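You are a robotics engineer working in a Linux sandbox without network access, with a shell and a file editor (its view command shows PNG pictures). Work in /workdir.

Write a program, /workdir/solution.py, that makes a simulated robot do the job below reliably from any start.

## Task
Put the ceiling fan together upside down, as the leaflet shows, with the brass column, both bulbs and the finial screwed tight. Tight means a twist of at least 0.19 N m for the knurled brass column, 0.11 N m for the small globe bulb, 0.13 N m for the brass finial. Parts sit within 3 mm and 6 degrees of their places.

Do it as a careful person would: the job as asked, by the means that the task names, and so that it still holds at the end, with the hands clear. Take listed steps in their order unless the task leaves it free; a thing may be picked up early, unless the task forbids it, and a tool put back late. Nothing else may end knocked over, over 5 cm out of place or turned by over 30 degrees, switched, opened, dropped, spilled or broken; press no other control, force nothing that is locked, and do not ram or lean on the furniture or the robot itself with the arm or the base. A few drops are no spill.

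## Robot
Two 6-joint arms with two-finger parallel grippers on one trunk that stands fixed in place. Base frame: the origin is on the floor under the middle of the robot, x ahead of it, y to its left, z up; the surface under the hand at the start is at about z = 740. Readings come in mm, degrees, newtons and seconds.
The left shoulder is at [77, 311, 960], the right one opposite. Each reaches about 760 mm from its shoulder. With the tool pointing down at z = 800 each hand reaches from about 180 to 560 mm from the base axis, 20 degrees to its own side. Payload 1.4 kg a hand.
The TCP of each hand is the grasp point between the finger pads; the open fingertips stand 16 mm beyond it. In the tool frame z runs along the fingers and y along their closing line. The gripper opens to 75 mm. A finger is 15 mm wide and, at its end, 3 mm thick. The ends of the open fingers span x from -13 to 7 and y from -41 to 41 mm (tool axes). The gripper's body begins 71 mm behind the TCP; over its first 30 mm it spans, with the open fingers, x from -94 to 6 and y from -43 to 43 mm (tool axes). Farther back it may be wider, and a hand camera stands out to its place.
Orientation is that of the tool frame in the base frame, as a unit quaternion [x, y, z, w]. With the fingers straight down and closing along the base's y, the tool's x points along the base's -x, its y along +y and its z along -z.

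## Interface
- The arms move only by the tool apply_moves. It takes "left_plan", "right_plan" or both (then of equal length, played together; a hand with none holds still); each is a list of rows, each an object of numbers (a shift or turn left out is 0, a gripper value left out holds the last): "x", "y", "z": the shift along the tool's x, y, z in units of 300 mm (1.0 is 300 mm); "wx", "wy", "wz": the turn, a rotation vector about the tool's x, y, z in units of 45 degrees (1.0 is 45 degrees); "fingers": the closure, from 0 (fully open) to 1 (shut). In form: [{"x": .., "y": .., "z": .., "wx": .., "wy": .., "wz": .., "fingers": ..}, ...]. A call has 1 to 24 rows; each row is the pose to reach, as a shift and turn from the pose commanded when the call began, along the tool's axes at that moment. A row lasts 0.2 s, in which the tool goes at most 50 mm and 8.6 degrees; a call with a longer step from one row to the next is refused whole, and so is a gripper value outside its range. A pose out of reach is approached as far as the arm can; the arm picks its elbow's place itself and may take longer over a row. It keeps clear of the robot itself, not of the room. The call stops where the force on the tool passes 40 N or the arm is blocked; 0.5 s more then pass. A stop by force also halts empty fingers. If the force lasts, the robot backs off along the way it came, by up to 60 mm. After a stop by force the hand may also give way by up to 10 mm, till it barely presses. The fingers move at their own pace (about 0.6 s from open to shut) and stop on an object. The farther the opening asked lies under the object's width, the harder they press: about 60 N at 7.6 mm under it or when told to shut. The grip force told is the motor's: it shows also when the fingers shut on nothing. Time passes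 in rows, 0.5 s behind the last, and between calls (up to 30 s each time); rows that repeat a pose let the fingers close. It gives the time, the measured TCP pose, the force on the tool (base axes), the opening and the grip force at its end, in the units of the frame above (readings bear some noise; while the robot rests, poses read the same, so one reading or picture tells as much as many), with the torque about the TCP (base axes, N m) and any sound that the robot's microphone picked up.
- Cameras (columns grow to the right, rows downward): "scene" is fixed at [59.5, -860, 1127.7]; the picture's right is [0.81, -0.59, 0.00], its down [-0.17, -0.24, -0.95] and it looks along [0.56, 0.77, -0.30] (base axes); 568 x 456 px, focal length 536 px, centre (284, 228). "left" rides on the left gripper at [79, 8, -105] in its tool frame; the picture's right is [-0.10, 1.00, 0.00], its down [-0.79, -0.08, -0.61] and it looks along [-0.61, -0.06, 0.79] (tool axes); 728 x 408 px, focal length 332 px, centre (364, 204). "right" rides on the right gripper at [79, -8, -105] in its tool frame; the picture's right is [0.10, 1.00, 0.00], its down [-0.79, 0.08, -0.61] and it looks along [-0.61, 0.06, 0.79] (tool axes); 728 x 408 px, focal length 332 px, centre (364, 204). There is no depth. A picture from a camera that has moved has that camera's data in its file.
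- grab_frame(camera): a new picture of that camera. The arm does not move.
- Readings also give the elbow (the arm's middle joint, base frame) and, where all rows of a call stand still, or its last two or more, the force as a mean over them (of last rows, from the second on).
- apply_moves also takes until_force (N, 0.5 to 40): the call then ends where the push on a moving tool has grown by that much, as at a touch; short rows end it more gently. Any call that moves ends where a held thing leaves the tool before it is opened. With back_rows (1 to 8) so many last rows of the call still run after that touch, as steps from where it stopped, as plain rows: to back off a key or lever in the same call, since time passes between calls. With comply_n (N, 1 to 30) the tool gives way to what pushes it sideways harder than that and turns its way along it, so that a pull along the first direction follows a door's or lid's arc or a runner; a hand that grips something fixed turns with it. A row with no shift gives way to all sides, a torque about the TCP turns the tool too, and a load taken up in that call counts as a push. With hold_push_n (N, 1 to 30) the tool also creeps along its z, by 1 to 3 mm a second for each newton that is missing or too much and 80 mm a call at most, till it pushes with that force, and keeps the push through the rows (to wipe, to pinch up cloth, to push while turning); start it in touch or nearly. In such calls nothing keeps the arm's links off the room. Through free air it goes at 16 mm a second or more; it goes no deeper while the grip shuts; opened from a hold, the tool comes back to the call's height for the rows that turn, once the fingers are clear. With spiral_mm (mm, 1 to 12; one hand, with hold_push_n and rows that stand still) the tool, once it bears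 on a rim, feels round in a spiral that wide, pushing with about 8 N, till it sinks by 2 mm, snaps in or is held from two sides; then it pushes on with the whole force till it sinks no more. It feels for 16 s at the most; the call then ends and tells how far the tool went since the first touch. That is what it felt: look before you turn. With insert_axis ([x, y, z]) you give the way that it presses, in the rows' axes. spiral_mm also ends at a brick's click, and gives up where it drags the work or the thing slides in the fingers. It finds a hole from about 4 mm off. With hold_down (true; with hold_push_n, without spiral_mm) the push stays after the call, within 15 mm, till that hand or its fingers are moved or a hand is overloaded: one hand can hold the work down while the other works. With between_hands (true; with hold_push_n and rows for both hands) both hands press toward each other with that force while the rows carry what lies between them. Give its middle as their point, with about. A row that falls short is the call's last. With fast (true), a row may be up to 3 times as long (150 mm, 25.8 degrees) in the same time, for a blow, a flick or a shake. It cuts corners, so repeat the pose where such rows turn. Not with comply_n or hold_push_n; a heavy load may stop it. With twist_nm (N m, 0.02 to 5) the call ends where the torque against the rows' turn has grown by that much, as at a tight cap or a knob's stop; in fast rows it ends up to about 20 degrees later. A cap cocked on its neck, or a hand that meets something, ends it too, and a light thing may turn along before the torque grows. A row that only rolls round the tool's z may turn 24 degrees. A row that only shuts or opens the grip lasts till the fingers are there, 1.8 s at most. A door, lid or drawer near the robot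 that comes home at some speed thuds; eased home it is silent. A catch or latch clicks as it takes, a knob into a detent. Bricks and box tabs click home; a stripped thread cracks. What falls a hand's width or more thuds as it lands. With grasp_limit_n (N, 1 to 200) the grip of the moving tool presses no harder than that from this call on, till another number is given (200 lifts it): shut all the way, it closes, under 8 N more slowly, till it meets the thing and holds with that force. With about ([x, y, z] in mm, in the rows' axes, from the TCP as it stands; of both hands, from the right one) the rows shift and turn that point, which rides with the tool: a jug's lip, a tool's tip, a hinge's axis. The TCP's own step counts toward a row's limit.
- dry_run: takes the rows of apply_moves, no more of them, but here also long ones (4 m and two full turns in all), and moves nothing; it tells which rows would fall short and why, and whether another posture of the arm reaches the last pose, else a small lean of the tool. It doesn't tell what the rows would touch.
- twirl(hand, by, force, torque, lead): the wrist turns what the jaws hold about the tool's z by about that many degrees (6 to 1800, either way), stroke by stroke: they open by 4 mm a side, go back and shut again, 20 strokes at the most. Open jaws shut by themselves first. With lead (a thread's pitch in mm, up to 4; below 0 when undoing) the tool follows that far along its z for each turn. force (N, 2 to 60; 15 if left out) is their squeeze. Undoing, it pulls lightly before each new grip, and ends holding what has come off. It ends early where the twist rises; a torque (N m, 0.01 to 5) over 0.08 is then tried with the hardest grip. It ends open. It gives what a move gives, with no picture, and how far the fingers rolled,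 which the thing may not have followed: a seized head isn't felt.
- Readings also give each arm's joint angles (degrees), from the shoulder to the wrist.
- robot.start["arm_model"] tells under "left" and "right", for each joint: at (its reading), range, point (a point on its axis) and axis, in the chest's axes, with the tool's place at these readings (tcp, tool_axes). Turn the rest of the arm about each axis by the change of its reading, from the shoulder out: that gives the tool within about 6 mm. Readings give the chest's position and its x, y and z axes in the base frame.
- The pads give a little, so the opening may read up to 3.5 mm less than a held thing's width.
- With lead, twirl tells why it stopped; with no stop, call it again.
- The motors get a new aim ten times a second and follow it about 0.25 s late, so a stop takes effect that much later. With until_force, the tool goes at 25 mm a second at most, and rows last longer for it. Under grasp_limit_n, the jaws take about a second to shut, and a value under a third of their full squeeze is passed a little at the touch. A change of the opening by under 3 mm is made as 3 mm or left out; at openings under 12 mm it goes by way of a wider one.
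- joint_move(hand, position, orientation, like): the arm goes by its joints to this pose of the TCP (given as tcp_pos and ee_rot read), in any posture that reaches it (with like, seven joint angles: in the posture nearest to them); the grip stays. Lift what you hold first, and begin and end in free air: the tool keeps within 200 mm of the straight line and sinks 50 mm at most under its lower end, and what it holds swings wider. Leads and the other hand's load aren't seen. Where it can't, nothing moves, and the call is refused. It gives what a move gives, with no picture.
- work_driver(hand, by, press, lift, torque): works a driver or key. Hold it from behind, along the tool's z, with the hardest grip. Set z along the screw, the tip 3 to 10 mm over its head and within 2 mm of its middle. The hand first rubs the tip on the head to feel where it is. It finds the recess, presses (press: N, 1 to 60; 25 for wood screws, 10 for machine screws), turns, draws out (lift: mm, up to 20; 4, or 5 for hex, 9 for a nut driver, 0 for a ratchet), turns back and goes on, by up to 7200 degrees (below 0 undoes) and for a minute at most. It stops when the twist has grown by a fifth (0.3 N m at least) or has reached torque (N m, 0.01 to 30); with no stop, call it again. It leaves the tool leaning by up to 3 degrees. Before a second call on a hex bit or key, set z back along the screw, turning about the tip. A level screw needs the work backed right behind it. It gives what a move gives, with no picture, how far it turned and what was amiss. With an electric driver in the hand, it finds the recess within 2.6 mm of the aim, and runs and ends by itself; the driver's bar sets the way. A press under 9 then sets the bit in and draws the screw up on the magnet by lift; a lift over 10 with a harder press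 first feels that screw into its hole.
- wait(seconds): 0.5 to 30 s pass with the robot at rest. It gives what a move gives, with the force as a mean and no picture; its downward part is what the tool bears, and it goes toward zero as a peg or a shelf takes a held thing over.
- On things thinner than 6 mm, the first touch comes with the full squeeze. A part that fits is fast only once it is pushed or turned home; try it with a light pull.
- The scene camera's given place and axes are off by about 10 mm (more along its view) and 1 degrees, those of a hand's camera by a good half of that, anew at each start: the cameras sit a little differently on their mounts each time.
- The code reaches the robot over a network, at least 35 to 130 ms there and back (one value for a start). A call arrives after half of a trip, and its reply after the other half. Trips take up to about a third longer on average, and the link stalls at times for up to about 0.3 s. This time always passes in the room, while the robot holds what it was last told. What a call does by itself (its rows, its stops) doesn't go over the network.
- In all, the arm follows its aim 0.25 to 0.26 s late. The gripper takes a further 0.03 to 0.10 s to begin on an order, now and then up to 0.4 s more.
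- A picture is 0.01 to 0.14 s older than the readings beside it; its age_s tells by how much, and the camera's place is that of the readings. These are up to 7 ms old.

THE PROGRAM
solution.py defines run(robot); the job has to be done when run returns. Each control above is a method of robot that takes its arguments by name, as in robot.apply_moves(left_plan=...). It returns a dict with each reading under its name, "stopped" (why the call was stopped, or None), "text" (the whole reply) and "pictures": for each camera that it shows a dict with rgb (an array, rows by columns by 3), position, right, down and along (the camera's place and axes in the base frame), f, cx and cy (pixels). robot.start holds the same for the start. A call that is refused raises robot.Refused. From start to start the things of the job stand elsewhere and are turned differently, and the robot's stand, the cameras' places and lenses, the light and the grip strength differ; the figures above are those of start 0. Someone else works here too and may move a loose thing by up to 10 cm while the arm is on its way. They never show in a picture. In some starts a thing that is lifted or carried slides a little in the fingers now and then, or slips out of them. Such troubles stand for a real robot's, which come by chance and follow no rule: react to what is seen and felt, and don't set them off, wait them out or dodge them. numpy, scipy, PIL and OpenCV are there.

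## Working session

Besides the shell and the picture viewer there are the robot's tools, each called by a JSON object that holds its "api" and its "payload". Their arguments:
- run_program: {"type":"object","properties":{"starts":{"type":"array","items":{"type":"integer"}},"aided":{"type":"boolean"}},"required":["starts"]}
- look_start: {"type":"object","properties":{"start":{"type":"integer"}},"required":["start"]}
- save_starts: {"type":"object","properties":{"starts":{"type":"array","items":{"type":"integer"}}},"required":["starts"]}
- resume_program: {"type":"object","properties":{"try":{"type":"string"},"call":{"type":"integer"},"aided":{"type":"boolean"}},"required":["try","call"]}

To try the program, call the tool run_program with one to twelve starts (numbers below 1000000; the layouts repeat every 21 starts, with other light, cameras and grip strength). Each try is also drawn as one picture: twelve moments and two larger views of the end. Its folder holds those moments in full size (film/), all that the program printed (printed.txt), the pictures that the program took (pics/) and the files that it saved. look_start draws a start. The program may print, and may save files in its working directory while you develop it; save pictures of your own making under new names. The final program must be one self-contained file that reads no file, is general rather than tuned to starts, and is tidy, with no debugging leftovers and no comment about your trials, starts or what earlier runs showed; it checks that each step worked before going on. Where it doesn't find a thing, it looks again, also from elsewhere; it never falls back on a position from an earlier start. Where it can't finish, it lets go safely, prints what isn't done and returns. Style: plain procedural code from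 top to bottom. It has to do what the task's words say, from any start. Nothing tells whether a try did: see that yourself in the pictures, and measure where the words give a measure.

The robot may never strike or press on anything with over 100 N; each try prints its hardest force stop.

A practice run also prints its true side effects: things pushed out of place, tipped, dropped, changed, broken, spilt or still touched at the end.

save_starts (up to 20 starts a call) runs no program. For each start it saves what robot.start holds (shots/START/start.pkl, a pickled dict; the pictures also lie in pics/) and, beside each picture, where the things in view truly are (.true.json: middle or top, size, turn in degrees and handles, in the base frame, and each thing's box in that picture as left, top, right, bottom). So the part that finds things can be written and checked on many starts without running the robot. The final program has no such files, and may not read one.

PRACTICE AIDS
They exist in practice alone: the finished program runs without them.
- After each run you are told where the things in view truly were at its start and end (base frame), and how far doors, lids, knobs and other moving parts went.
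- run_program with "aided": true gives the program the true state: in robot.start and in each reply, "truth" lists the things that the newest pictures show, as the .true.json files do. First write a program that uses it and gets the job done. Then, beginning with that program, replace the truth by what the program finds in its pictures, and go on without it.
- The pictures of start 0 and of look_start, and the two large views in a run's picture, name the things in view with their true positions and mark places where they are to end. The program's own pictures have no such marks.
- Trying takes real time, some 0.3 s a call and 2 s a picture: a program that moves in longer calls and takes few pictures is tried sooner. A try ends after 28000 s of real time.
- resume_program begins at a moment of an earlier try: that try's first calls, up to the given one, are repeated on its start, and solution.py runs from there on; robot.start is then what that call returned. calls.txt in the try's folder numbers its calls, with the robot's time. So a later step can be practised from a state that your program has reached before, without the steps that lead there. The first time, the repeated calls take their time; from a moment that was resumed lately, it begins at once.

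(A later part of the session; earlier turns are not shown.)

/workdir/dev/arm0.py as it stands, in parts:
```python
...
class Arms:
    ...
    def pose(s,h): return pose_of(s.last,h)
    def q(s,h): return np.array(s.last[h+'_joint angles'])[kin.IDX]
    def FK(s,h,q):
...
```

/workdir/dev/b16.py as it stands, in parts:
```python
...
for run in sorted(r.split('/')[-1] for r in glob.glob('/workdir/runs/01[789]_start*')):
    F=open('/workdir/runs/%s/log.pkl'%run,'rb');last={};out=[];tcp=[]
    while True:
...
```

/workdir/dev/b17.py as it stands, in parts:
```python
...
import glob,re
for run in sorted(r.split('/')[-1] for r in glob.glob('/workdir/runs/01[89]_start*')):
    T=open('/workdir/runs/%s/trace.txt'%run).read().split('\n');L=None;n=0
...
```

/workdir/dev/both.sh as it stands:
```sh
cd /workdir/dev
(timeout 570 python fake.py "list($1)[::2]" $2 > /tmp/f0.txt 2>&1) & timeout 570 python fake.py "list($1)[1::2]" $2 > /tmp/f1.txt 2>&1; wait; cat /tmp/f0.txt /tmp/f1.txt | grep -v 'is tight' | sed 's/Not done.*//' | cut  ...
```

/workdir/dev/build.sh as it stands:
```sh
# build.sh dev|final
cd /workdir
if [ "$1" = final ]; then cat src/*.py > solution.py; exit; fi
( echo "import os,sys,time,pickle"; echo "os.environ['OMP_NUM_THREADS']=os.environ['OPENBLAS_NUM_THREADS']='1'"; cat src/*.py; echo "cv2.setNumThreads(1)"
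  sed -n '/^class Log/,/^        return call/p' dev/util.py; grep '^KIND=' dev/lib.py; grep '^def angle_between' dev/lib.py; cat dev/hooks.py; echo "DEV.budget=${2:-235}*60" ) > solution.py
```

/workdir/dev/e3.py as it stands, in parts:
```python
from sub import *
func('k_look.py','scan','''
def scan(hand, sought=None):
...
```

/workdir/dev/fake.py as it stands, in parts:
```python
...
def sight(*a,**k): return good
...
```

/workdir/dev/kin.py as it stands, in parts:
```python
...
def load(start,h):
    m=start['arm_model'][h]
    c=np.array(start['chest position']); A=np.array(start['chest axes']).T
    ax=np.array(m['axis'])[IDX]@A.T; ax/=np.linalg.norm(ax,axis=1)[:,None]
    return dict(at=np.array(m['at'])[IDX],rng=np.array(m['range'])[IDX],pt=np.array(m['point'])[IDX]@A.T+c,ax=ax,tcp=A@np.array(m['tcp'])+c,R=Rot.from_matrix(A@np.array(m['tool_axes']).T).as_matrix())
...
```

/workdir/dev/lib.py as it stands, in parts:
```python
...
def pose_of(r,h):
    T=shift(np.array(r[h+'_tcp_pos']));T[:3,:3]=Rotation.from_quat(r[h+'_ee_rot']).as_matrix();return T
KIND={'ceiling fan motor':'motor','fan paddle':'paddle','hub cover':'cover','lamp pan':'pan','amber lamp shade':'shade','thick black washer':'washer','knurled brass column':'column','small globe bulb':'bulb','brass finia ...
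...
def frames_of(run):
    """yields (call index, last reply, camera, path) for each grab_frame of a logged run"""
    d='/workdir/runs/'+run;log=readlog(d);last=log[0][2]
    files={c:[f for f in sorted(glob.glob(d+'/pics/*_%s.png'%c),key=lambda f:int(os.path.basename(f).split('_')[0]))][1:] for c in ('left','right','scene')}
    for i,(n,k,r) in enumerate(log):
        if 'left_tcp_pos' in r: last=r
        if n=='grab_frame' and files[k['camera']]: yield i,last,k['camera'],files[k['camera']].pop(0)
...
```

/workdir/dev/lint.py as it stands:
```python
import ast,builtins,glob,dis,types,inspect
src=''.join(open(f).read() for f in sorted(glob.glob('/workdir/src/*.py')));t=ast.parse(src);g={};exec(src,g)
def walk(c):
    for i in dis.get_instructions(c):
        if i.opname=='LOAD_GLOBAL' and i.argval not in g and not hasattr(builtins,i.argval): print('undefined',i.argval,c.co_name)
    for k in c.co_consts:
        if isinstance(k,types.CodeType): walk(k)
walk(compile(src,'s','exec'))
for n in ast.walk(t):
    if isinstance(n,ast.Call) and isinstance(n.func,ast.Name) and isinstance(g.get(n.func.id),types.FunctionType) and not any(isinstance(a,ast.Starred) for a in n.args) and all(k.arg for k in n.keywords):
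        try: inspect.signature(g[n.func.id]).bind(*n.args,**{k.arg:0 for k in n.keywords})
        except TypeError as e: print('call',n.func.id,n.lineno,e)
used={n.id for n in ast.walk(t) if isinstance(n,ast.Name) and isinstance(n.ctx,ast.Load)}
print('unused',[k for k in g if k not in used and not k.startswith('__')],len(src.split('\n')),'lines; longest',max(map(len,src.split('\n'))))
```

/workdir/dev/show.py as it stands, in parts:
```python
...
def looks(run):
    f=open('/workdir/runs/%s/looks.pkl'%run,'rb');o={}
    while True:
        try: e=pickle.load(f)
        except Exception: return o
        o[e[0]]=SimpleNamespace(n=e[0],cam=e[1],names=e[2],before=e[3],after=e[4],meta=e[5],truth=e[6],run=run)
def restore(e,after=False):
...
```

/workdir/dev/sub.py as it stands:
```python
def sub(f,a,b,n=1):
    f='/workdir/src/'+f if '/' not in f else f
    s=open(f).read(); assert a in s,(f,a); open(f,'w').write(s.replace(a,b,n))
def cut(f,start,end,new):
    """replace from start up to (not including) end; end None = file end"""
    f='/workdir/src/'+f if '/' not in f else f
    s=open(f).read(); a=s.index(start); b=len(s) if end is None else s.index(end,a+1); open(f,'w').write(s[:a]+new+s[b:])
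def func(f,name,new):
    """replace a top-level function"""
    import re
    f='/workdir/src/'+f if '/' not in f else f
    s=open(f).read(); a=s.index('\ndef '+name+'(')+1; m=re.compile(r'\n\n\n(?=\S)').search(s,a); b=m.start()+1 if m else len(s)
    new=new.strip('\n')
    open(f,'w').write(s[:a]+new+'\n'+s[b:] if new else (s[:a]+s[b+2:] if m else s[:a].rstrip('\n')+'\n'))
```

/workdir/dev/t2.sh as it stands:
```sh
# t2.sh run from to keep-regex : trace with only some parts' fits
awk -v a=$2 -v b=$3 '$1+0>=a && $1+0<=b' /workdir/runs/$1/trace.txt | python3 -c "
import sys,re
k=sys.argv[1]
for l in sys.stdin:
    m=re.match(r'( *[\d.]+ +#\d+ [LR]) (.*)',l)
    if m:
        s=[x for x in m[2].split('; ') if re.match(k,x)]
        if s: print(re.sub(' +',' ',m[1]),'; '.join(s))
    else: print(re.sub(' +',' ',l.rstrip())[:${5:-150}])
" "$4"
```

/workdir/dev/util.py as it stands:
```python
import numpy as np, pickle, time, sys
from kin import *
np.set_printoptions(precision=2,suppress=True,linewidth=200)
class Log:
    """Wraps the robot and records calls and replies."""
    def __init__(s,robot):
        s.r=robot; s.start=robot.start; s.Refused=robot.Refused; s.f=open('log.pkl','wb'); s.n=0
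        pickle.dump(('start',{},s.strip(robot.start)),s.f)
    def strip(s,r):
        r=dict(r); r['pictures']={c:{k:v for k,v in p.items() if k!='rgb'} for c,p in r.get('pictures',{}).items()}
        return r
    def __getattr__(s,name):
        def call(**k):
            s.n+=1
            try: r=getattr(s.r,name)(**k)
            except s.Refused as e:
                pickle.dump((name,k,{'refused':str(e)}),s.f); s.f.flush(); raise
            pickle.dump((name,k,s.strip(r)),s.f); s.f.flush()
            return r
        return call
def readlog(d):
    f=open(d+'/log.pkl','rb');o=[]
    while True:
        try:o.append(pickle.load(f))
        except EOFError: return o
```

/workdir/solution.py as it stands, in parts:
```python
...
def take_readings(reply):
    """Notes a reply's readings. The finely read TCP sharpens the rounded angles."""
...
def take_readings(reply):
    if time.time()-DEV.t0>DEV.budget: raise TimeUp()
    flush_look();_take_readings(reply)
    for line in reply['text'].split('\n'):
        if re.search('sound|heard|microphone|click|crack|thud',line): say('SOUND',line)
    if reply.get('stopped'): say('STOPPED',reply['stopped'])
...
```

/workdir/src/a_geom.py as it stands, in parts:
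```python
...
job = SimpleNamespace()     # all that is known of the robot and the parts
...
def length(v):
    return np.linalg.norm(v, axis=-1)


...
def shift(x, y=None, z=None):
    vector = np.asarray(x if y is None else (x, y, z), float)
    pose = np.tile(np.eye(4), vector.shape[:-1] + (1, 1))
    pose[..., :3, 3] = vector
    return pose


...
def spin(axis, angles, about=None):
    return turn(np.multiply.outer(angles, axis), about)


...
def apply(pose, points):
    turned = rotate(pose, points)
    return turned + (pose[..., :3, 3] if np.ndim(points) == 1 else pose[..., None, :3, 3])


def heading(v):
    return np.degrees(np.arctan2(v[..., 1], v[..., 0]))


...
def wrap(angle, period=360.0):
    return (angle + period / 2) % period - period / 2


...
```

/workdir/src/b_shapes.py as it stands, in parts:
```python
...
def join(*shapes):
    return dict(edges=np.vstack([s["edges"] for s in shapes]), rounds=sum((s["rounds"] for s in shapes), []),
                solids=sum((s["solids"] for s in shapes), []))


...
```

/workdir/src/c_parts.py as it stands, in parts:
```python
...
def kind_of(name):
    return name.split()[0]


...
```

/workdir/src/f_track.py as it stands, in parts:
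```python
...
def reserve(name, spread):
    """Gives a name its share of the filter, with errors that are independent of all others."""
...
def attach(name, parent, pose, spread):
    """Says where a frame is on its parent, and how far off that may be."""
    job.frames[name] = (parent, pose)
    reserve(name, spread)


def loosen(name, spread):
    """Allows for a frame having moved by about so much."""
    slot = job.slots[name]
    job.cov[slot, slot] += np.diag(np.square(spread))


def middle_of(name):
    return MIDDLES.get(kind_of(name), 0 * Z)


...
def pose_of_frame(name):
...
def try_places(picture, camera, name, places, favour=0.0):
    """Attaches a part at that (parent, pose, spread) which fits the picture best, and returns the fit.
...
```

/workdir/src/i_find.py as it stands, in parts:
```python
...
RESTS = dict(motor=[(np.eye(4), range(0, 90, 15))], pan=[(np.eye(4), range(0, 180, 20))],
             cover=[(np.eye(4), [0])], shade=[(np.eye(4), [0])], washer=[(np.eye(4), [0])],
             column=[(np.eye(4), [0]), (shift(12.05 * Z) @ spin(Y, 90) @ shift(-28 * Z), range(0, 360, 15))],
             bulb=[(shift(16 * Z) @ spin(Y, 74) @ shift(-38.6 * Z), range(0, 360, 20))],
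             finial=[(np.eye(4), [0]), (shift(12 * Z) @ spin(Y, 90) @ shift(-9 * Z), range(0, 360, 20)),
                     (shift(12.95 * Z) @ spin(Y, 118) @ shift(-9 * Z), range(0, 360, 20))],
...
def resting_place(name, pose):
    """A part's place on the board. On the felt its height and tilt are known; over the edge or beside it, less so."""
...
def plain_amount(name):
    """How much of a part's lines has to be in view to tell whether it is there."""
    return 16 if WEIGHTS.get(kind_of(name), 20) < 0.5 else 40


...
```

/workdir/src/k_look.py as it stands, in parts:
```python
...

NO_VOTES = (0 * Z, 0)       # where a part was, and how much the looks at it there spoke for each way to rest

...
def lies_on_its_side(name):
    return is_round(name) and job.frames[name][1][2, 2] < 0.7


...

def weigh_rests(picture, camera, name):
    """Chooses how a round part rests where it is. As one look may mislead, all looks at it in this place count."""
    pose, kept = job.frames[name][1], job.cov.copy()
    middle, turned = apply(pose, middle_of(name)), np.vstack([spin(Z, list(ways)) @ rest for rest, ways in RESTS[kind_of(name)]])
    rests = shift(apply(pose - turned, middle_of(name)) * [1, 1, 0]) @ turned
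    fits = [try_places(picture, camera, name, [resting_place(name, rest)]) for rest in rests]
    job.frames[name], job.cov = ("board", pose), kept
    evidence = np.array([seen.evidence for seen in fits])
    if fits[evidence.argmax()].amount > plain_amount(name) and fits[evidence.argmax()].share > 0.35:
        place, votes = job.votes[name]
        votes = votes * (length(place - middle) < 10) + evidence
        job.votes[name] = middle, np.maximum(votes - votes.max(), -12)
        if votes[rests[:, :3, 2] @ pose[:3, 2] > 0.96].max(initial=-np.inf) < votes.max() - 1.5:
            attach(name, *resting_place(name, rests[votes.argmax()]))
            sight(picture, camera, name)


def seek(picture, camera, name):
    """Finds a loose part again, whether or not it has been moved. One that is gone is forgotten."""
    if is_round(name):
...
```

```bash
cd /workdir/dev; cat > b20.py <<'EOF'
import os;os.environ['OMP_NUM_THREADS']=os.environ['OPENBLAS_NUM_THREADS']='1'
from b18 import *
import show,lib
cv2.setNumThreads(1)
cache={};half=int(sys.argv[1]);tot=collections.Counter();t00=time.time()
EE=[e for e in E if e.margin>=4 and len(e.looks)>1 and (any(abs(wrap(d['head']-e.head))>30 for d in e.looks) or hash(e.head)%4==0)]
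for e in EE[half::2]:
    if time.time()-t00>520: break
    run=e.key[0]
    if run not in cache: cache={run:show.looks(run)}
    carried=None;o=[];logged=0
    for d in e.looks[:10]:
        l=cache[run][d['n']];p=show.restore(l);name=d['name']
        if name not in job.frames: job.frames[name]=l.after['frames'][name];reserve(name,[3,3,.3,1,1,10])
        if job.frames[name][0]!='board': continue
        if carried is not None:
            job.frames[name]=('board',shift(apply(job.frames[name][1]-carried[0],middle_of(name))*[1,1,0])@carried[0]);job.votes[name]=carried[1];loosen(name,[.5,.5,0,0,0,2])
        for n in('motor','board'):
            if n in job.frames: sight(p,l.cam,n)
        t0=time.time()
        if d['sought']: seek(p,l.cam,name)
        else:
            seen=sight(p,l.cam,name)
            if seen.amount>16:
                if seen.share<.25 or seen.share<.55 and seen.amount>35 and lies_on_its_side(name): seek(p,l.cam,name)
                elif lies_on_its_side(name): weigh_rests(p,l.cam,name)
        tot['cpu']+=time.time()-t0;tot['n']+=1
        if name not in job.frames: o.append('LOST');carried=None;continue
        T=pose_of_frame(name);wrong=abs(wrap(heading(T[:3,2])-e.head))>32 or T[2,2]>.7;lw=abs(wrap(d['head']-e.head))>32
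        carried=(job.frames[name][1],job.votes[name]);o.append('%s%d%s%s'%('*'*d['sought'],d['n'],'X'*int(wrong),'x'*int(lw)))
        tot['wrong']+=wrong;tot['logged']+=lw;tot['swrong']+=wrong and d['sought'];tot['slogged']+=lw and d['sought']
    if any('X' in s or 'L' in s for s in o): print(run[-3:],e.key[1],' '.join(o),flush=True)
print(dict(tot))
EOF
(timeout 570 python b20.py 0 > /tmp/o0.txt 2>&1 &  timeout 570 python b20.py 1 > /tmp/o1.txt 2>&1; wait; cat /tmp/o0.txt /tmp/o1.txt | cut -c1-200)
```

```text
t84 bulb 2Xx 3Xx 5x 6x 7x *16 *19 *22
100 bulb 2Xx 6x 7x 8x *17x
t98 bulb *72Xx 73x 75x 79x 80x 86x 89x 108x LOST 141x
{'cpu': 143.31733584403992, 'n': 184, 'wrong': np.int64(4), 'logged': np.int64(32), 'swrong': np.int64(1), 'slogged': np.int64(3)}
115 bulb 5Xx 6Xx 7x 8x 9x 17x 23x 24x 29x 62x
t91 bulb 1 5 8X 9 22 23 29 35 36 60
104 finial 334X *335Xx 337Xx *338X 340X *341Xx 343Xx 363X *364Xx 366Xx
t89 bulb 5Xx 6x 7x 8x 9x *16 17 18 *19
102 bulb 1 5 8X *17X
t99 bulb 23Xx 30 48 53 *71
{'cpu': 211.15700340270996, 'n': 201, 'wrong': np.int64(17), 'logged': np.int64(35), 'swrong': np.int64(5), 'slogged': np.int64(5)}
```

```bash
cd /workdir/dev; cat > b21.py <<'EOF'
from b18 import *
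for e in E:
    if e.key[0].endswith(sys.argv[1]) and any(d['n']==int(sys.argv[2]) for d in e.looks) and e.key[1]=='bulb':
        print(e.key,e.head,e.margin)
        for d in e.looks[:10]: print(d['n'],d['name'],round(d['head']),round(d['am']),d['rows'][:,4].round().astype(int))
EOF
python b21.py 102 17; python b21.py t98 108; bash t2.sh 019_start102 0 110 'B[12]' 200 | head -40
```

```text
('019_start102', 'bulb', (447.0, -288.0, 761.0), -48.0) 160 14.060094329676776
1 bulb 1 158 26 [ 0 -1 -1 -1 -1  1  2  2  3  3  0 -1 -2 -5 -1 -1 -2 -2]
5 bulb 1 162 45 [ 6  6  8  8  8  5  6  7 11 11  6  2  2  3  3  2  4  6]
8 bulb 2 162 32 [ 0  0  0 -1  0  1  0  6  6  4  3  4  3  0  1  1  2  1]
17 bulb 2 164 61 [ 3  3  3  4  4  5  8 13 15 14 11 17 14  6  6  6  8  5]
('019_start102', 'bulb', (684.0, -196.0, 761.0), 42.0) 250 52.55468027370824
6 bulb 2 -107 29 [-3 -2 -2 -2  0  0  0 -1  1  0  0  0  4  6  5  0 -3 -3]
7 bulb 2 -108 34 [-2 -3 -3 -2 -1  0  0 -1 -1  2  1  0  2  3  3 -2 -2 -2]
8 bulb 1 -108 21 [-2 -2 -2 -2 -4 -2 -2 -2 -2  0  0 -2  1  2  0 -2 -3 -2]
9 bulb 1 -108 25 [ 1 -2 -2 -1 -2  1  4  4  4  3  2  4  5  2  5  2  1  1]
16 bulb 1 -111 50 [-3 -3 -3 -1  3  4  4  2  6  6  6  6 15 15  6  3 -1 -3]
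17 bulb 1 -111 25 [-2 -1  0 -5 -3 -1 -2 -2  1  2  2  1  3  5  3  3  2  0]
31 bulb 1 -110 39 [-2 -2 -1  0  1 -1  3  5  5  2  1  8  9  9  8  0 -2 -4]
57 bulb 1 -110 12 [-1 -2 -1 -1 -1  1  0  0  0 -3 -2 -1  0  0  2  0  0  1]
61 bulb 1 -110 32 [ 1  2  3  2  2  2  3  3  3  3  2  4 12 12 11 -2 -4  0]
69 bulb 1 -118 21 [-2 -2 -1 -2  0 -2  0  2  2  1  2  2  3  1 -2 -1 -2 -2]
('018_start98', 'bulb', (782.0, -68.0, 761.0), -90.0) 5 31.26852282376808
72 bulb 1 -142 59 [ 6  6  1 -2 -1 -1  1  4  4  4  4  7  3 -1 -2 -3 -4 -3]
73 bulb 1 -142 17 [4 3 1 1 1 1 2 2 3 3 2 1 1 1 1 1 0 2]
75 bulb 1 -142 29 [ 4  4  2  2  2  2  1  3  3  3  4  1  0  0 -1  0  0  3]
79 bulb 1 -144 39 [ 4  4 -2  0  1  1  2  3  3  3  3  3  1  2  0 -1  0 -1]
80 bulb 1 -144 43 [ 8  6 -1  0  1  3  3  3  5  5  5  5  2  2  1  0  1  1]
86 bulb 1 -144 44 [ 8  8 -1 -1  2  3  3  4  6  6  5  4  4  3  2  0  1 -3]
89 bulb 1 -144 23 [ 6  8  9  9  9  9  9 10  8  9  8  9  5  5  5  2  3  6]
108 bulb 1 -144 16 [ 0  0  0  0  0  0  0  0  0  1  1  0  0 -2 -1  0  0  0]
115 bulb 1 -144 14 [-1  0  0 -2 -1 -1 -1  0  0  1  0  0  0 -1 -1  0 -1 -1]
141 bulb 1 -148 45 [8 8 0 0 0 3 3 4 5 5 6 6 1 2 2 0 0 0]
 2.0 > survey
 5.5 #1 L B1 26/0.46[2 -0.1 0]
 25.1 #5 R B1 45/0.50[1 -2.2 -2.9]; B1 45/0.55[0.3 -0.5 -0.5]
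 31.1 #6 R B2 28/0.51
 34.9 #7 R B2 34/0.42
 38.0 #8 R B1 31/0.49; B2 20/0.38
 38.0 = plan_move cover None ->
 38.0 = plan_move column right -> [400 -441 749 0 0 -22]
 38.0 > take right column [-7 -1 38 -12 138 5]
 46.5 #9 R B1 26/0.48
 55.2 = close_on F[-0.3 -0.4 0.1] M[-0.01 0 0.03] o22.9 g58 [20.8 0 32.9 12.5 -137.4 -4.8] motor[565 -50 835] y-90 t0 column[395 -5 799] y-90 t0
 57.4 > lay_down right column [400 -441 749 0 0 -22]
 73.1 #15 R B1 35/0.31; B1 36/0.29
 73.1 = forget bulb 1
 82.0 #16 R B1 49/0.61[0.4 -0.5 -1.9]
 82.0 = plan_move bulb 1 None ->
 82.0 = plan_move bulb 2 right -> [384 -348 754 -37 67 49]
 82.0 > take right bulb 2 [-2 1 42 143 21 82]
 87.3 #17 R B1 25/0.49; B2 60/0.55
 91.6 #18 R B2 47/0.47
 93.7 #19 R B2 43/0.53
 96.0 = close_on F[0 -0.1 -0.1] M[0.03 0.01 0] o28.9 g34 [-34.6 -13 21 -142 -20.9 -82.8] motor[565 -50 835] y-90 t0 bulb[447 -288 761] y-47 t74 bulb[684 -196 761] y42 t74
 98.2 #20 R B2 27/0.67[0.7 0.4 0.1]
 98.2 > lay_down right bulb 2 [384 -348 754 -37 67 49]
 103.4 #21 R B2 26/0.50
```

```bash
cd /workdir/dev; sed -e "s/^for e in EE\[half::2\]:/for e in [e for e in EE if e.key[0].endswith('102') and e.head==160]:/" -e "s/^        carried=(job/        print(d['n'],heading(T[:3,2]).round(),T[2,2].round(2),apply(T,middle_of(name)),job.votes[name]);carried=(job/" b20.py > b22.py; python b22.py 0
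```

```text
1 158.0 0.3 [ 443.61 -289.19  764.25] (array([-141.84, -234.89,   15.25]), array([-3.93, -4.31, -5.48, -5.34, -4.58, -2.75, -3.16, -1.19,  0.  , -0.58, -4.2 , -5.42, -6.06, -6.57, -5.71, -5.5 , -6.73, -5.03]))
5 162.0 0.29 [ 444.01 -288.38  764.23] (array([-143.01, -235.08,   15.23]), array([ -9.18,  -9.1 ,  -8.93,  -8.47,  -7.41,  -8.72,  -8.67,  -1.81,   0.  ,  -0.76,  -9.03, -12.  , -12.  , -12.  , -12.  , -12.  , -12.  , -10.49]))
8 -114.0 0.27 [ 686.13 -207.    764.29] (array([  96.66, -153.78,   15.23]), array([-4.34, -3.77, -4.14, -4.46, -6.31, -3.61, -3.75, -3.84, -4.04, -2.48, -1.93, -3.38, -1.15,  0.  , -2.44, -3.88, -4.55, -4.44]))
17 -151.0 0.29 [ 440.44 -286.55  764.28] (array([-146.67, -235.13,   15.29]), array([-12.  , -12.  , -12.  , -12.  , -12.  , -11.67,  -8.67,  -4.4 ,  -1.74,  -2.62,  -6.  ,   0.  ,  -3.06, -10.41, -11.01, -10.46,  -8.81, -11.78]))
102 bulb 1 5 8X *17X
{'cpu': 3.119020938873291, 'n': 4, 'wrong': np.int64(2), 'logged': np.int64(0), 'swrong': np.int64(1), 'slogged': np.int64(0)}
```

```bash
cd /workdir/dev; cat > e4.py <<'EOF'
from sub import *
func('k_look.py','weigh_rests','''
def weigh_rests(picture, camera, name):
    """Chooses how a round part rests where it is. As one look may mislead, all looks at it in this place count."""
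    pose, kept = job.frames[name][1], job.cov.copy()
    rests = np.vstack([spin(Z, list(headings)) @ rest for rest, headings in RESTS[kind_of(name)]])
    rests = shift(apply(pose - rests, middle_of(name)) * [1, 1, 0]) @ rests
    fits = [try_places(picture, camera, name, [resting_place(name, rest)]) for rest in rests]
    job.frames[name], job.cov = ("board", pose), kept
    evidence = np.array([seen.evidence for seen in fits])
    if fits[evidence.argmax()].amount < plain_amount(name) or fits[evidence.argmax()].share < 0.35:
        return
    middle, alike = apply(pose, middle_of(name)), rests[:, :3, 2] @ pose[:3, 2] > 0.96
    place, votes = job.votes[name]
    votes = evidence + (votes if length(place - middle) < 10 else 2 * alike)
    job.votes[name] = middle, np.maximum(votes - votes.max(), -12)
    if votes[alike].max(initial=-np.inf) < votes.max() - 1.5:
        attach(name, *resting_place(name, rests[votes.argmax()]))
        sight(picture, camera, name)
''')
sub('k_look.py','NO_VOTES = (0 * Z, 0)       # where a part was, and how much the looks at it there spoke for each way to rest','NO_VOTES = (np.full(3, np.inf), 0)      # a part\'s place, and how much the looks there spoke for each way to rest')
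EOF
python e4.py; python lint.py; (timeout 570 python b20.py 0 > /tmp/o0.txt 2>&1 &  timeout 570 python b20.py 1 > /tmp/o1.txt 2>&1; wait; cat /tmp/o0.txt /tmp/o1.txt | cut -c1-200)
```

```text
unused [] 2225 lines; longest 129
t84 bulb 2Xx 3Xx 5Xx 6x 7x *16 *19 *22
100 bulb 2Xx 6x 7x 8x *17x
t98 bulb *72Xx 73Xx 75x 79x 80x 86x 89x 108x LOST 141x
{'cpu': 140.28141069412231, 'n': 184, 'wrong': np.int64(6), 'logged': np.int64(32), 'swrong': np.int64(1), 'slogged': np.int64(3)}
115 bulb 5Xx 6Xx 7Xx 8Xx 9x 17x 23x 24x 29x 62x
t91 bulb 1 5 LOST 9 22 23 29 35 36 60
104 finial 334X *335Xx 337Xx *338X 340X *341Xx 343Xx 363X *364Xx 366Xx
t89 bulb 5Xx 6x 7x 8x 9x *16 17 18 *19
102 bulb 1 5 8X *17X
t99 bulb 23Xx 30 48 53 *71
{'cpu': 204.95916771888733, 'n': 201, 'wrong': np.int64(18), 'logged': np.int64(35), 'swrong': np.int64(5), 'slogged': np.int64(5)}
```

```bash
cd /workdir; cat src/h_move.py src/m_screw.py
```

```text
# ---------------------------------------------------------------- moving the soft arms
# A joint is a spring with friction, so its aim has to lead the wanted angle: by the friction
# in the direction of motion, by its speed, and by the torque that it is to give.

STIFFNESS = np.array([1.4, 1.4, 1.4, 0.175, 0.175, 0.175])      # N m per degree
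FRICTION = np.array([0.5, 0.05, 0.3, 0.65, 0.62, 0.6])          # degrees
LOAD_FRICTION = np.array([0, 0.155, 0.13, 0.15, 0.15, 0])       # degrees per N m
SAG = np.array([0, -0.15, -0.2, 0.1, 0, 0])                     # degrees
LEAD = np.array([0.06, 0.06, 0.06, 0.18, 0.2, 0.2])             # seconds
ROW = 0.2                                                       # seconds


def tool_of(hand):
    return pose_of_frame(hand)


def aim_at_rest():
    """Makes the commanded poses known again, by commanding those that the hands have. A stop changes both."""
    for hand in HANDS:
        pose = job.aims[hand] = link_poses(hand, job.angles[hand])[6]
        with suppress(job.robot.Refused):
            take_readings(job.robot.joint_move(hand=hand, position=pose[:3, 3].tolist(),
                                               orientation=Rotation.from_matrix(pose[:3, :3]).as_quat().tolist()))


def play(hand, aims):
    """Sends joint aims as rows, adding rows where a step would be too long."""
    poses = [job.aims[hand]]
    for pose in link_poses(hand, np.clip(aims, LOWEST - [0, 0, 7, 0, 0, 0], HIGHEST))[:, 6]:
        step = six_of(inv(poses[-1]) @ pose)
        count = int(max(length(step[:3]) / 48, length(step[3:]) / 8.3)) + 1
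        poses += [poses[-1] @ nudge(step * k / count) for k in range(1, count)] + [pose]
    for first in range(1, len(poses), 24):
        rows = six_of(inv(poses[first - 1]) @ np.array(poses[first:first + 24])) / [300, 300, 300, 45, 45, 45]
        plan = [dict(zip(("x", "y", "z", "wx", "wy", "wz"), row)) for row in rows.tolist()]
        try:
            take_readings(job.robot.apply_moves(**{hand + "_plan": plan}))
        except job.robot.Refused as refusal:
            raise Failed("a move of the %s arm was refused: %s" % (hand, refusal))
        job.aims[hand] = poses[first + len(plan) - 1]
        if job.reply["stopped"] or "out of reach" in job.reply["text"]:
            reason = job.reply["stopped"] or "it fell short of its aim"
            job.berth += 12 * ("other arm" in job.reply["text"])
            aim_at_rest()
            raise Failed("the %s arm was stopped: %s" % (hand, reason))


def drive(hand, angles, push=0 * Z, twist=0.0, free=True):
    """Takes the joints through one posture a row, pressing with a force and a twist about the vertical.

    It leaves them at rest. After a free move it learns how much more lead each joint needs hereabouts.
    """
    moves = np.diff(np.vstack([job.angles[hand], angles]), axis=0)
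    sides, run = np.sign(moves.round(3)) * (np.abs(moves).sum(0) > 0.15), np.abs(moves[0])
    for k in range(1, len(sides)):
        sides[k] = np.where(sides[k], sides[k], sides[k - 1])
        run = np.abs(moves[k]) + run * (sides[k] == sides[k - 1])
    more = job.more_lead[hand] * np.exp(-np.abs(angles - job.angles[hand]) / 30)[:, None]
    poses = link_poses(hand, angles)
    torques = joint_torques(poses, poses[:, 6, :3, 3], push[..., None, :], twist * Z) - load_torques(hand, poses)
    resting = angles + torques / STIFFNESS + SAG + more.mean(1)
    friction = FRICTION + LOAD_FRICTION * np.abs(weight_torques(hand, angles)) + (more[:, 1] - more[:, 0]) / 2
    moving = resting + friction * sides
    speeds = (moves + np.vstack([moves[1:], np.zeros(6)])) / 2 / ROW
    job.more_lead[hand] = more[-1]
    play(hand, np.vstack([moving + LEAD * speeds, moving[-1], moving[-1], resting[-1]]))
    if free:
        short = (angles[-1] - job.angles[hand]).clip(-0.7, 0.7) * (run > 0.55)
        more[-1, (sides[-1] > 0) * 1, range(6)] += short * [0.6, 0.7, 0.7, 0.4, 0.4, 0.5]
        job.more_lead[hand] = more[-1].clip(-1, 1)


def follow(hand, path, pace=1.0, **options):
    """Moves through a path of postures, easing in and out."""
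    corners = np.vstack([job.angles[hand], path])
    path = np.vstack([corners[0]] + [between(a, b, 2.0) for a, b in zip(corners, corners[1:])])
    tools = link_poses(hand, path)[:, 6]
    steps = six_of(inv(tools[:-1]) @ tools[1:])
    rows = np.maximum.reduce([length(steps[:, :3]) / 34, length(steps[:, 3:]) / 6.5, np.abs(np.diff(path, axis=0)).max(1) / 8])
    gone = np.r_[0, np.cumsum(rows + 1e-6)] / pace
    count = int(gone[-1]) + 2
    speed = np.minimum(np.minimum(np.arange(count) + 0.7, np.arange(count)[::-1] + 0.5) / 2, 1)
    marks = np.cumsum(speed) / speed.sum() * gone[-1]
    drive(hand, np.array([np.interp(marks, gone, joint) for joint in path.T]).T, **options)


def settle(hand, goal, joints=(0, 1, 2, 3, 4, 5)):
    """Backs these joints off and brings them to a nearby goal from above, the same way each time."""
    chosen = np.isin(range(6), joints)
    backs = np.outer([0.8, 1, 1, 0.55, 0.2, 0], [0.6, 0.8, 0.8, 1.2, 1.1, 1.1])
    drive(hand, np.where(chosen, goal - backs, job.angles[hand]))


def slide(hand, tool, pace=0.5, **options):
    """Moves the tool straight to a pose."""
    follow(hand, angles_for(hand, straight(tool_of(hand), tool)), pace, **options)


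def travel(hand, angles):
    if np.abs(angles - job.angles[hand]).max() > 0.5:
        follow(hand, route(hand, angles), free=False)


def pause(seconds=0.5):
    take_readings(job.robot.wait(seconds=seconds))


def set_fingers(hand, opening, squeeze=200):
    take_readings(job.robot.apply_moves(**{hand + "_plan": [dict(fingers=1 - opening / 75)]}, grasp_limit_n=squeeze))


def picture_from(hand):
    return prepare(job.robot.grab_frame(camera=hand)["pictures"][hand])


def viewpoint(hand, target, score, scene, distances, pitches, swept=()):
    """A posture from which the hand's camera has a free view of the target points, and that scores well."""
    middle = target.mean(0)
    yaw, pitch, distance = (a.ravel() for a in np.meshgrid(
        heading(middle - SHOULDERS[hand]) + np.arange(-90, 91, 15), pitches, distances))
    tools = tool_pose(0 * Z, yaw, pitch)
    eyes = middle - rotate(tools, [-0.37, 0, 0.93]) * distance[:, None]
    tools[:, :3, 3] = eyes - rotate(tools, job.frames[hand + " camera"][1][:3, 3])
    angles = angles_for(hand, tools)
    scores = score(eyes) - np.abs(angles - job.angles[hand]).max(1) / 400
    order = np.flatnonzero(leeway(angles) > 4)
    best, room = (-np.inf, None), 25 + job.berth
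    for k in order[np.argsort(-scores[order])]:
        if scores[k] > best[0] and clearance(hand, angles[k], [*scene, *swept], room) >= room:
            behind = np.zeros(len(target), bool)
            for shape, pose in scene:
                behind |= hidden(apply(inv(pose), target), apply(inv(pose), eyes[k]), shape, -0.5)
            best = max(best, (scores[k] - 2 * behind.mean(), angles[k]), key=lambda pair: pair[0])
    return best[1]


# ---------------------------------------------------------------- screwing
# The arms can't stand a hand upright over the fan. So a slanting hand rolls the loose part down its thread
# between the fingers, and then grips it and swings round its axis to tighten it.

MARGIN = 0.12       # N m more than tight, as the joints' friction shows in the twist that is read


def swing(hand, name, angle, **options):
    """Swings the hand round a part's axis."""
    if abs(angle) > 3:
        turns = spin(Z, np.linspace(0, angle, int(abs(angle) / 3) + 2)[1:], seat_pose(name)[:3, 3])
        follow(hand, angles_for(hand, turns @ tool_of(hand)), 0.4, free=False, **options)


def bites(hand, name):
    """Turns an entered part into its thread, and tries with a light pull whether that holds it."""
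    swing(hand, name, -SWING, push=-3 * Z)
    follow(hand, [job.angles[hand]], free=False)
    tool, height = tool_of(hand), offset(name)[2]
    slide(hand, shift(10 * Z) @ tool, 0.2, push=Z, free=False)
    look_twice(hand, name)
    if offset(name)[2] > height + 5:
        return False
    slide(hand, tool, 0.3, free=False)
    look_twice(hand, name)
    return True


def roll(hand, name, grasp):
    """Strokes a part with the left finger going out and with the right one coming back, which turns it clockwise."""
    tool = shift(-THREADS[kind_of(name)].below * Z) @ pose_of_frame(name) @ grasp
    out = unit(tool[:3, 2] * [1, 1, 0])
    places = np.r_[0, np.tile([0, 0.25, 0.75, 1, 1, 0.75, 0.25, 0], 5), 0]
    sides = np.r_[0, np.tile(np.repeat([-1, 1], 4), 5), 0]
    drive(hand, angles_for(hand, shift(np.outer(places, out) * STROKE) @ tool),
          push=3.5 * np.outer(sides, np.cross(Z, out)), free=False)


def roll_down(hand, name, grasp):
    """Rolls a part down till it is home or sinks no more."""
    advance, heights = THREADS[kind_of(name)].advance, [np.inf, offset(name)[2]]
    set_fingers(hand, GRIPS[kind_of(name)].width + 4)
    for _ in range(16):
        roll(hand, name, grasp)
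        carrier, pose = job.frames[name]
        job.frames[name] = (carrier, shift(-np.clip(heights[-1], 0, advance) * Z) @ pose)
        loosen(name, [0, 0, 0.7 * advance, 0, 0, 0])
        make_sure(hand, name)
        heights.append(offset(name)[2])
        if not 0.3 < heights[-1] < heights[-3] - 0.5 * advance:
            return


def twist_of(hand, axis):
    """The twist with which the hand is turning clockwise about an upright axis through this point."""
    lever = (tool_of(hand)[:3, 3] - axis) / 1000
    return job.reply[hand + "_torque"][2] + np.cross(lever, job.reply[hand + "_contact_force"])[2]


def tighten(hand, name, wanted, before):
    """Grips a part hard and swings it round, step by step, till it bears the wanted twist. Returns the twist reached.

    The readings are noisy, so the two highest count.
    """
    own = THREADS[kind_of(name)]
    close_on(hand, name, own.squeeze)
    tool, axis, angle, twists, reached = tool_of(hand), seat_pose(name)[:3, 3], 0.0, [0.0], 0.0
    while angle < SWING and reached < wanted:
        step = np.clip(30 * (wanted - max(twists[-1], before)), 3, own.step)
        angles = np.linspace(angle, min(angle + step, SWING), 3)[1:]
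        drive(hand, angles_for(hand, spin(Z, -angles, axis) @ tool), twist=-np.clip(twists[-1], 0, wanted), free=False)
        twists.append(twist_of(hand, axis))
        angle, reached = angles[-1], max(np.sort(twists)[-2:].mean(), max(twists) - 0.08)
    set_fingers(hand, GRIPS[kind_of(name)].width + 12)
    return reached


def screw_tight(name):
    """Screws a part down till it bears more than the tight twist. Much more than that would turn the whole fan."""
    hand, rolling, gripping = best_turning_grasp(name)
    approach(hand, name, rolling)
    tight, margin, twist = THREADS[kind_of(name)].tight, MARGIN, 0.0
    for _ in range(20):
        if twist < 0.11:
            roll_down(hand, name, rolling)
        slide(hand, pose_of_frame(name) @ gripping, 0.3)
        twist = tighten(hand, name, tight + margin, twist)
        loosen("motor", [0.5, 0.5, 0, 0, 0, 1])
        slide(hand, pose_of_frame(name) @ rolling, 0.3)
        make_sure(hand, name)
        if twist >= tight + margin:
            leave(hand)
            make_sure(hand, name)
            if offset(name)[2] > 4:
                raise Failed("the %s binds before it is home" % name)
            print("The %s is tight, at about %.2f N m." % (name, twist))
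            return
        if twist > tight + 0.05:
            margin = max(margin - 0.02, 0.06)
    raise Failed("the %s does not get tight" % name)
```

```bash
cd /workdir; bash dev/both.sh "range(21)" 31 330
```

```text
0 robot 1227 s, cpu 27 s: B1 askew 40 depth 12 | B2 l0.05(g0.64 s0.09 p64)
2 robot 1141 s, cpu 23 s: B1 askew 17 depth 12 | P1 r0.18(g0.67 s0.34 p-8)
4 robot 1195 s, cpu 33 s: B2 askew 17 depth 12 | P4 l0.18(g0.65 s0.53 p0)
6 robot 1132 s, cpu 28 s: B1 askew 65 depth 6 | B2 askew 25 depth 12
8 robot 1166 s, cpu 32 s: B2 askew 47 depth 9 | B2 l0.09(g0.89 s0.14 p70)
10 robot 1139 s, cpu 25 s: P1 r0.14(g0.74 s0.32 p-4)
12 robot 1127 s, cpu 34 s: finial r0.16(g0.27 s0.99 p50)
14 robot 1169 s, cpu 24 s: B1 askew 38 depth 12
16 robot 1210 s, cpu 29 s: B1 askew 38 depth 4 | B2 askew 38 depth 12
18 robot 1156 s, cpu 23 s: 
20 robot 1166 s, cpu 36 s: B2 askew 38 depth 4
1 robot 1197 s, cpu 30 s: B2 askew 38 depth 4
3 robot 1107 s, cpu 24 s: P1 r0.11(g0.75 s0.24 p-4) | B2 askew 56 depth 12 | NEAR right P1 -1.8 rise take B2 | NEAR right P1 -1.1 travel carry B2
5 robot 1192 s, cpu 27 s: 
7 robot 1191 s, cpu 26 s: B2 askew 40 depth 9
9 robot 1179 s, cpu 30 s: 
11 robot 1223 s, cpu 46 s: B2 askew 19 depth 12
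13 robot 1164 s, cpu 25 s: 
15 robot 1126 s, cpu 40 s: B2 askew 47 depth 12
17 robot 1135 s, cpu 27 s: B1 askew 38 depth 4 | B2 askew 47 depth 12
19 robot 1216 s, cpu 29 s: B1 askew 38 depth 4
```

```bash
cd /workdir; grep -n "like" dev/arm0.py dev/exp*.py old/src_0330/h_move.py | head; cat > dev/b23.py <<'EOF'
from lib import *
import glob
for run in sorted(r.split('/')[-1] for r in glob.glob('/workdir/runs/01[89]_start*')):
    F=open('/workdir/runs/%s/log.pkl'%run,'rb');last=None;o=[]
    while True:
        try: n,k,r=pickle.load(F)
        except Exception: break
        if n=='joint_move':
            h=k['hand']
            if isinstance(r,dict) and last: o.append('%s dq%.1f dp%.1f dt%.1f'%(h[0],np.abs(np.subtract(r[h+'_joint angles'],last[h+'_joint angles'])).max(),length(np.subtract(r[h+'_tcp_pos'],last[h+'_tcp_pos'])),r['t']-last['t']))
            elif last: o.append('REF '+str(r)[:90])
        if isinstance(r,dict) and 'left_tcp_pos' in r: last=r
    print(run[-3:],o[1:8])
EOF
cd dev; python b23.py | cut -c1-330
```

```text
101 ['r dq0.0 dp0.0 dt0.9', 'r dq0.1 dp0.2 dt0.8']
104 ['r dq0.0 dp0.0 dt0.8']
t84 ['r dq0.0 dp0.0 dt0.9', 'r dq0.1 dp1.0 dt0.8']
t85 ['r dq0.1 dp0.0 dt0.8', 'l dq0.2 dp1.0 dt0.8']
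t88 ['r dq0.0 dp0.0 dt0.8', 'r dq0.1 dp0.6 dt0.8', 'r dq0.1 dp0.7 dt0.8', 'l dq0.2 dp1.1 dt0.8', 'l dq0.1 dp0.1 dt0.8', 'l dq0.1 dp0.3 dt0.8']
t89 ['r dq0.0 dp0.0 dt0.7', 'r dq0.5 dp1.2 dt0.8', 'r dq0.1 dp0.9 dt0.7', 'r dq0.2 dp1.1 dt0.8']
t90 ['r dq0.0 dp0.0 dt0.8', 'l dq0.1 dp1.4 dt0.8']
t93 ['r dq0.0 dp0.0 dt0.7', 'l dq0.1 dp0.8 dt0.8']
t94 ['r dq0.0 dp0.0 dt0.8']
t96 ['r dq0.0 dp0.0 dt0.9', 'r dq1.3 dp1.8 dt0.8', 'r dq0.1 dp0.7 dt0.8']
t97 ['r dq0.0 dp0.0 dt0.8', 'r dq0.1 dp0.9 dt0.8', 'r dq0.1 dp1.2 dt0.7']
t98 ['r dq0.0 dp0.0 dt0.8', 'r dq0.1 dp0.8 dt0.8', 'l dq0.1 dp1.1 dt0.8']
100 ['r dq0.0 dp0.0 dt0.8', 'l dq0.1 dp1.2 dt0.9']
102 ['r dq0.0 dp0.0 dt0.8']
103 ['r dq0.0 dp0.0 dt0.9']
109 ['r dq0.0 dp0.0 dt0.8']
115 ['r dq0.0 dp0.0 dt0.9']
119 ['r dq0.0 dp0.0 dt0.8', 'l dq0.1 dp0.9 dt0.8', 'l dq0.1 dp0.9 dt0.8']Traceback (most recent call last):
  File "/workdir/dev/b23.py", line 10, in <module>
    if isinstance(r,dict) and last: o.append('%s dq%.1f dp%.1f dt%.1f'%(h[0],np.abs(np.subtract(r[h+'_joint angles'],last[h+'_joint angles'])).max(),length(np.subtract(r[h+'_tcp_pos'],last[h+'_tcp_pos'])),r['t']-last['t']))
                                                                                                ~^^^^^^^^^^^^^^^^^^^
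KeyError: 'right_joint angles'
```

```bash
cd /workdir/dev; cat > e5.py <<'EOF'
from sub import *
sub('h_move.py','''            take_readings(job.robot.joint_move(hand=hand, position=pose[:3, 3].tolist(),
                                               orientation''','''            take_readings(job.robot.joint_move(hand=hand, position=pose[:3, 3].tolist(),
                                               like=[float(angle) for angle in job.reply[hand + "_joint angles"]],
                                               orientation''')
EOF
python e5.py; python lint.py; cd ..; cp solution.py old/solution_batchC.py; cp -r src old/src_0345; bash dev/build.sh dev 11
```

```text
unused [] 2226 lines; longest 129
```

{"api": "run_program", "payload": {"starts": [84,109], "aided": true}}

```text
start 84: the program ran to its end; ended at 199 s after 110 calls; force stops 0; side effects: none; picture: runs/020_start84/film.png
truly, at the start (base frame, mm): ceiling fan motor middle [565.0, 0.0, 835.0], turned -90.0 degrees; fan paddle middle [498.0, 521.0, 754.0], turned -35.0 degrees; fan paddle middle [507.0, 325.0, 764.0], turned 0.0 degrees; fan paddle middle [507.0, -325.0, 764.0], turned 0.0 degrees; fan paddle middle [507.0, -450.0, 764.0], turned 0.0 degrees; hub cover middle [565.0, 185.0, 766.0], turned -90.0 degrees; lamp pan middle [740.0, 390.0, 762.0], turned -90.0 degrees; amber lamp shade middle [763.0, -429.0, 801.0], turned -96.0 degrees; thick black washer middle [336.0, 172.0, 752.0], turned 125.0 degrees; knurled brass column middle [395.0, 45.0, 799.0], turned -90.0 degrees; small globe bulb middle [469.0, -172.0, 761.0], turned -84.0 degrees; small globe bulb middle [719.0, -62.0, 761.0], turned -24.0 degrees; brass finial middle [355.0, -89.0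, 761.0], turned -170.0 degrees; tan felt board middle [585.0, 0.0, 756.0], turned -90.0 degrees
truly, at the end (base frame, mm): ceiling fan motor middle [565.0, 0.0, 835.0], turned -90.0 degrees; fan paddle middle [498.0, 521.0, 754.0], turned -35.0 degrees; fan paddle middle [507.0, 325.0, 764.0], turned 0.0 degrees; fan paddle middle [507.0, -325.0, 764.0], turned 0.0 degrees; fan paddle middle [507.0, -450.0, 764.0], turned 0.0 degrees; hub cover middle [565.0, 185.0, 766.0], turned -90.0 degrees; lamp pan middle [740.0, 390.0, 762.0], turned -90.0 degrees; amber lamp shade middle [763.0, -429.0, 801.0], turned -96.0 degrees; thick black washer middle [505.0, 419.0, 753.0], turned 144.0 degrees; knurled brass column middle [461.0, 431.0, 799.0], turned -71.0 degrees; small globe bulb middle [385.0, -379.0, 761.0], turned -164.0 degrees; small globe bulb middle [719.0, -62.0, 761.0], turned -24.0 degrees; brass finial middle [399.0, 391.0, 761.0], turned -74.0 degrees; red t-shirt middle [558.0, 778.0, 772.0], its own corners (two of the hem, then the upper outer ends) [[479.0, 773.0, 741.0], [551.0, 782.0, 741.0], [608.0, 679.0, 741.0], [504.0, 854.0, 741.0]], the middle of its top edge [642.0, 755.0, 745.0], 20% lying open; tan felt board middle [585.0, 0.0, 756.0], turned -90.0 degrees

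start 109: the program ran to its end; ended at 192 s after 112 calls; force stops 0; side effects: none; picture: runs/020_start109/film.png
truly, at the start (base frame, mm): ceiling fan motor middle [565.0, -50.0, 835.0], turned -90.0 degrees; fan paddle middle [533.0, 498.0, 753.0], turned -7.0 degrees; fan paddle middle [507.0, 275.0, 764.0], turned 0.0 degrees; fan paddle middle [507.0, -375.0, 764.0], turned 0.0 degrees; fan paddle middle [506.0, -500.0, 764.0], turned 0.0 degrees; hub cover middle [565.0, 135.0, 766.0], turned -90.0 degrees; lamp pan middle [740.0, 340.0, 762.0], turned -90.0 degrees; amber lamp shade middle [743.0, -467.0, 801.0], turned -99.0 degrees; thick black washer middle [429.0, 64.0, 753.0], turned -18.0 degrees; knurled brass column middle [395.0, -5.0, 799.0], turned -90.0 degrees; small globe bulb middle [440.0, -208.0, 761.0], turned 126.0 degrees; small globe bulb middle [786.0, -272.0, 761.0], turned 21.0 degrees; brass finial middle [358.0, -269.0, 761.0], turned -129.0 degrees; tan felt board middle [585.0, -50.0, 756.0], turned -90.0 degrees
truly, at the end (base frame, mm): ceiling fan motor middle [565.0, -50.0, 835.0], turned -90.0 degrees; fan paddle middle [533.0, 498.0, 753.0], turned -7.0 degrees; fan paddle middle [507.0, 275.0, 764.0], turned 0.0 degrees; fan paddle middle [507.0, -375.0, 764.0], turned 0.0 degrees; fan paddle middle [506.0, -500.0, 764.0], turned 0.0 degrees; hub cover middle [565.0, 135.0, 766.0], turned -90.0 degrees; lamp pan middle [740.0, 340.0, 762.0], turned -90.0 degrees; amber lamp shade middle [743.0, -467.0, 801.0], turned -99.0 degrees; thick black washer middle [560.0, 385.0, 753.0], turned -8.0 degrees; knurled brass column middle [480.0, 399.0, 799.0], turned -77.0 degrees; small globe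 bulb middle [391.0, -431.0, 761.0], turned -172.0 degrees; small globe bulb middle [786.0, -272.0, 761.0], turned 21.0 degrees; brass finial middle [397.0, 342.0, 761.0], turned -83.0 degrees; red t-shirt middle [558.0, 728.0, 772.0], its own corners (two of the hem, then the upper outer ends) [[479.0, 723.0, 741.0], [551.0, 732.0, 741.0], [608.0, 629.0, 741.0], [504.0, 804.0, 741.0]], the middle of its top edge [642.0, 705.0, 745.0], 20% lying open; tan felt board middle [585.0, -50.0, 756.0], turned -90.0 degrees
```

```bash
cd /workdir/dev; sed -i "s/01\[89\]_start/020_start/; s/if isinstance(r,dict) and 'left_tcp_pos' in r: last=r/if isinstance(r,dict) and 'left_joint angles' in r and 'right_joint angles' in r: last=r/; s/o\[1:8\]/o[:14]/" b23.py; python b23.py; grep -h "END\|FAILED\|CRASH\|STOPPED\|forget" ../runs/020_start*/trace.txt; cat ../runs/020_start*/printed.txt
```

```text
109 ['l dq0.1 dp0.0 dt1.2', 'r dq0.0 dp0.0 dt0.7', 'l dq0.1 dp0.0 dt0.7', 'r dq0.1 dp0.4 dt0.8', 'l dq0.1 dp0.1 dt0.8', 'r dq0.1 dp0.2 dt0.7', 'l dq0.0 dp0.0 dt0.8', 'r dq0.1 dp0.4 dt0.7', 'l dq0.1 dp0.4 dt0.7', 'r dq0.0 dp0.3 dt0.8']
t84 ['l dq0.0 dp0.2 dt1.2', 'r dq0.0 dp0.0 dt0.8', 'l dq0.1 dp0.4 dt4.8', 'r dq0.1 dp0.1 dt0.8', 'l dq0.1 dp0.1 dt0.8', 'r dq0.0 dp0.0 dt0.8', 'l dq0.0 dp0.0 dt0.8', 'r dq0.1 dp0.1 dt0.8', 'l dq0.1 dp0.4 dt0.8', 'r dq0.1 dp0.2 dt0.8', 'l dq0.1 dp0.2 dt3.7']
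 190.7 END [] cpu 42 real 664
 195.1 END [] cpu 50 real 661
```

```bash
cd /workdir; bash dev/build.sh dev 225
```

```text
(no output)
```

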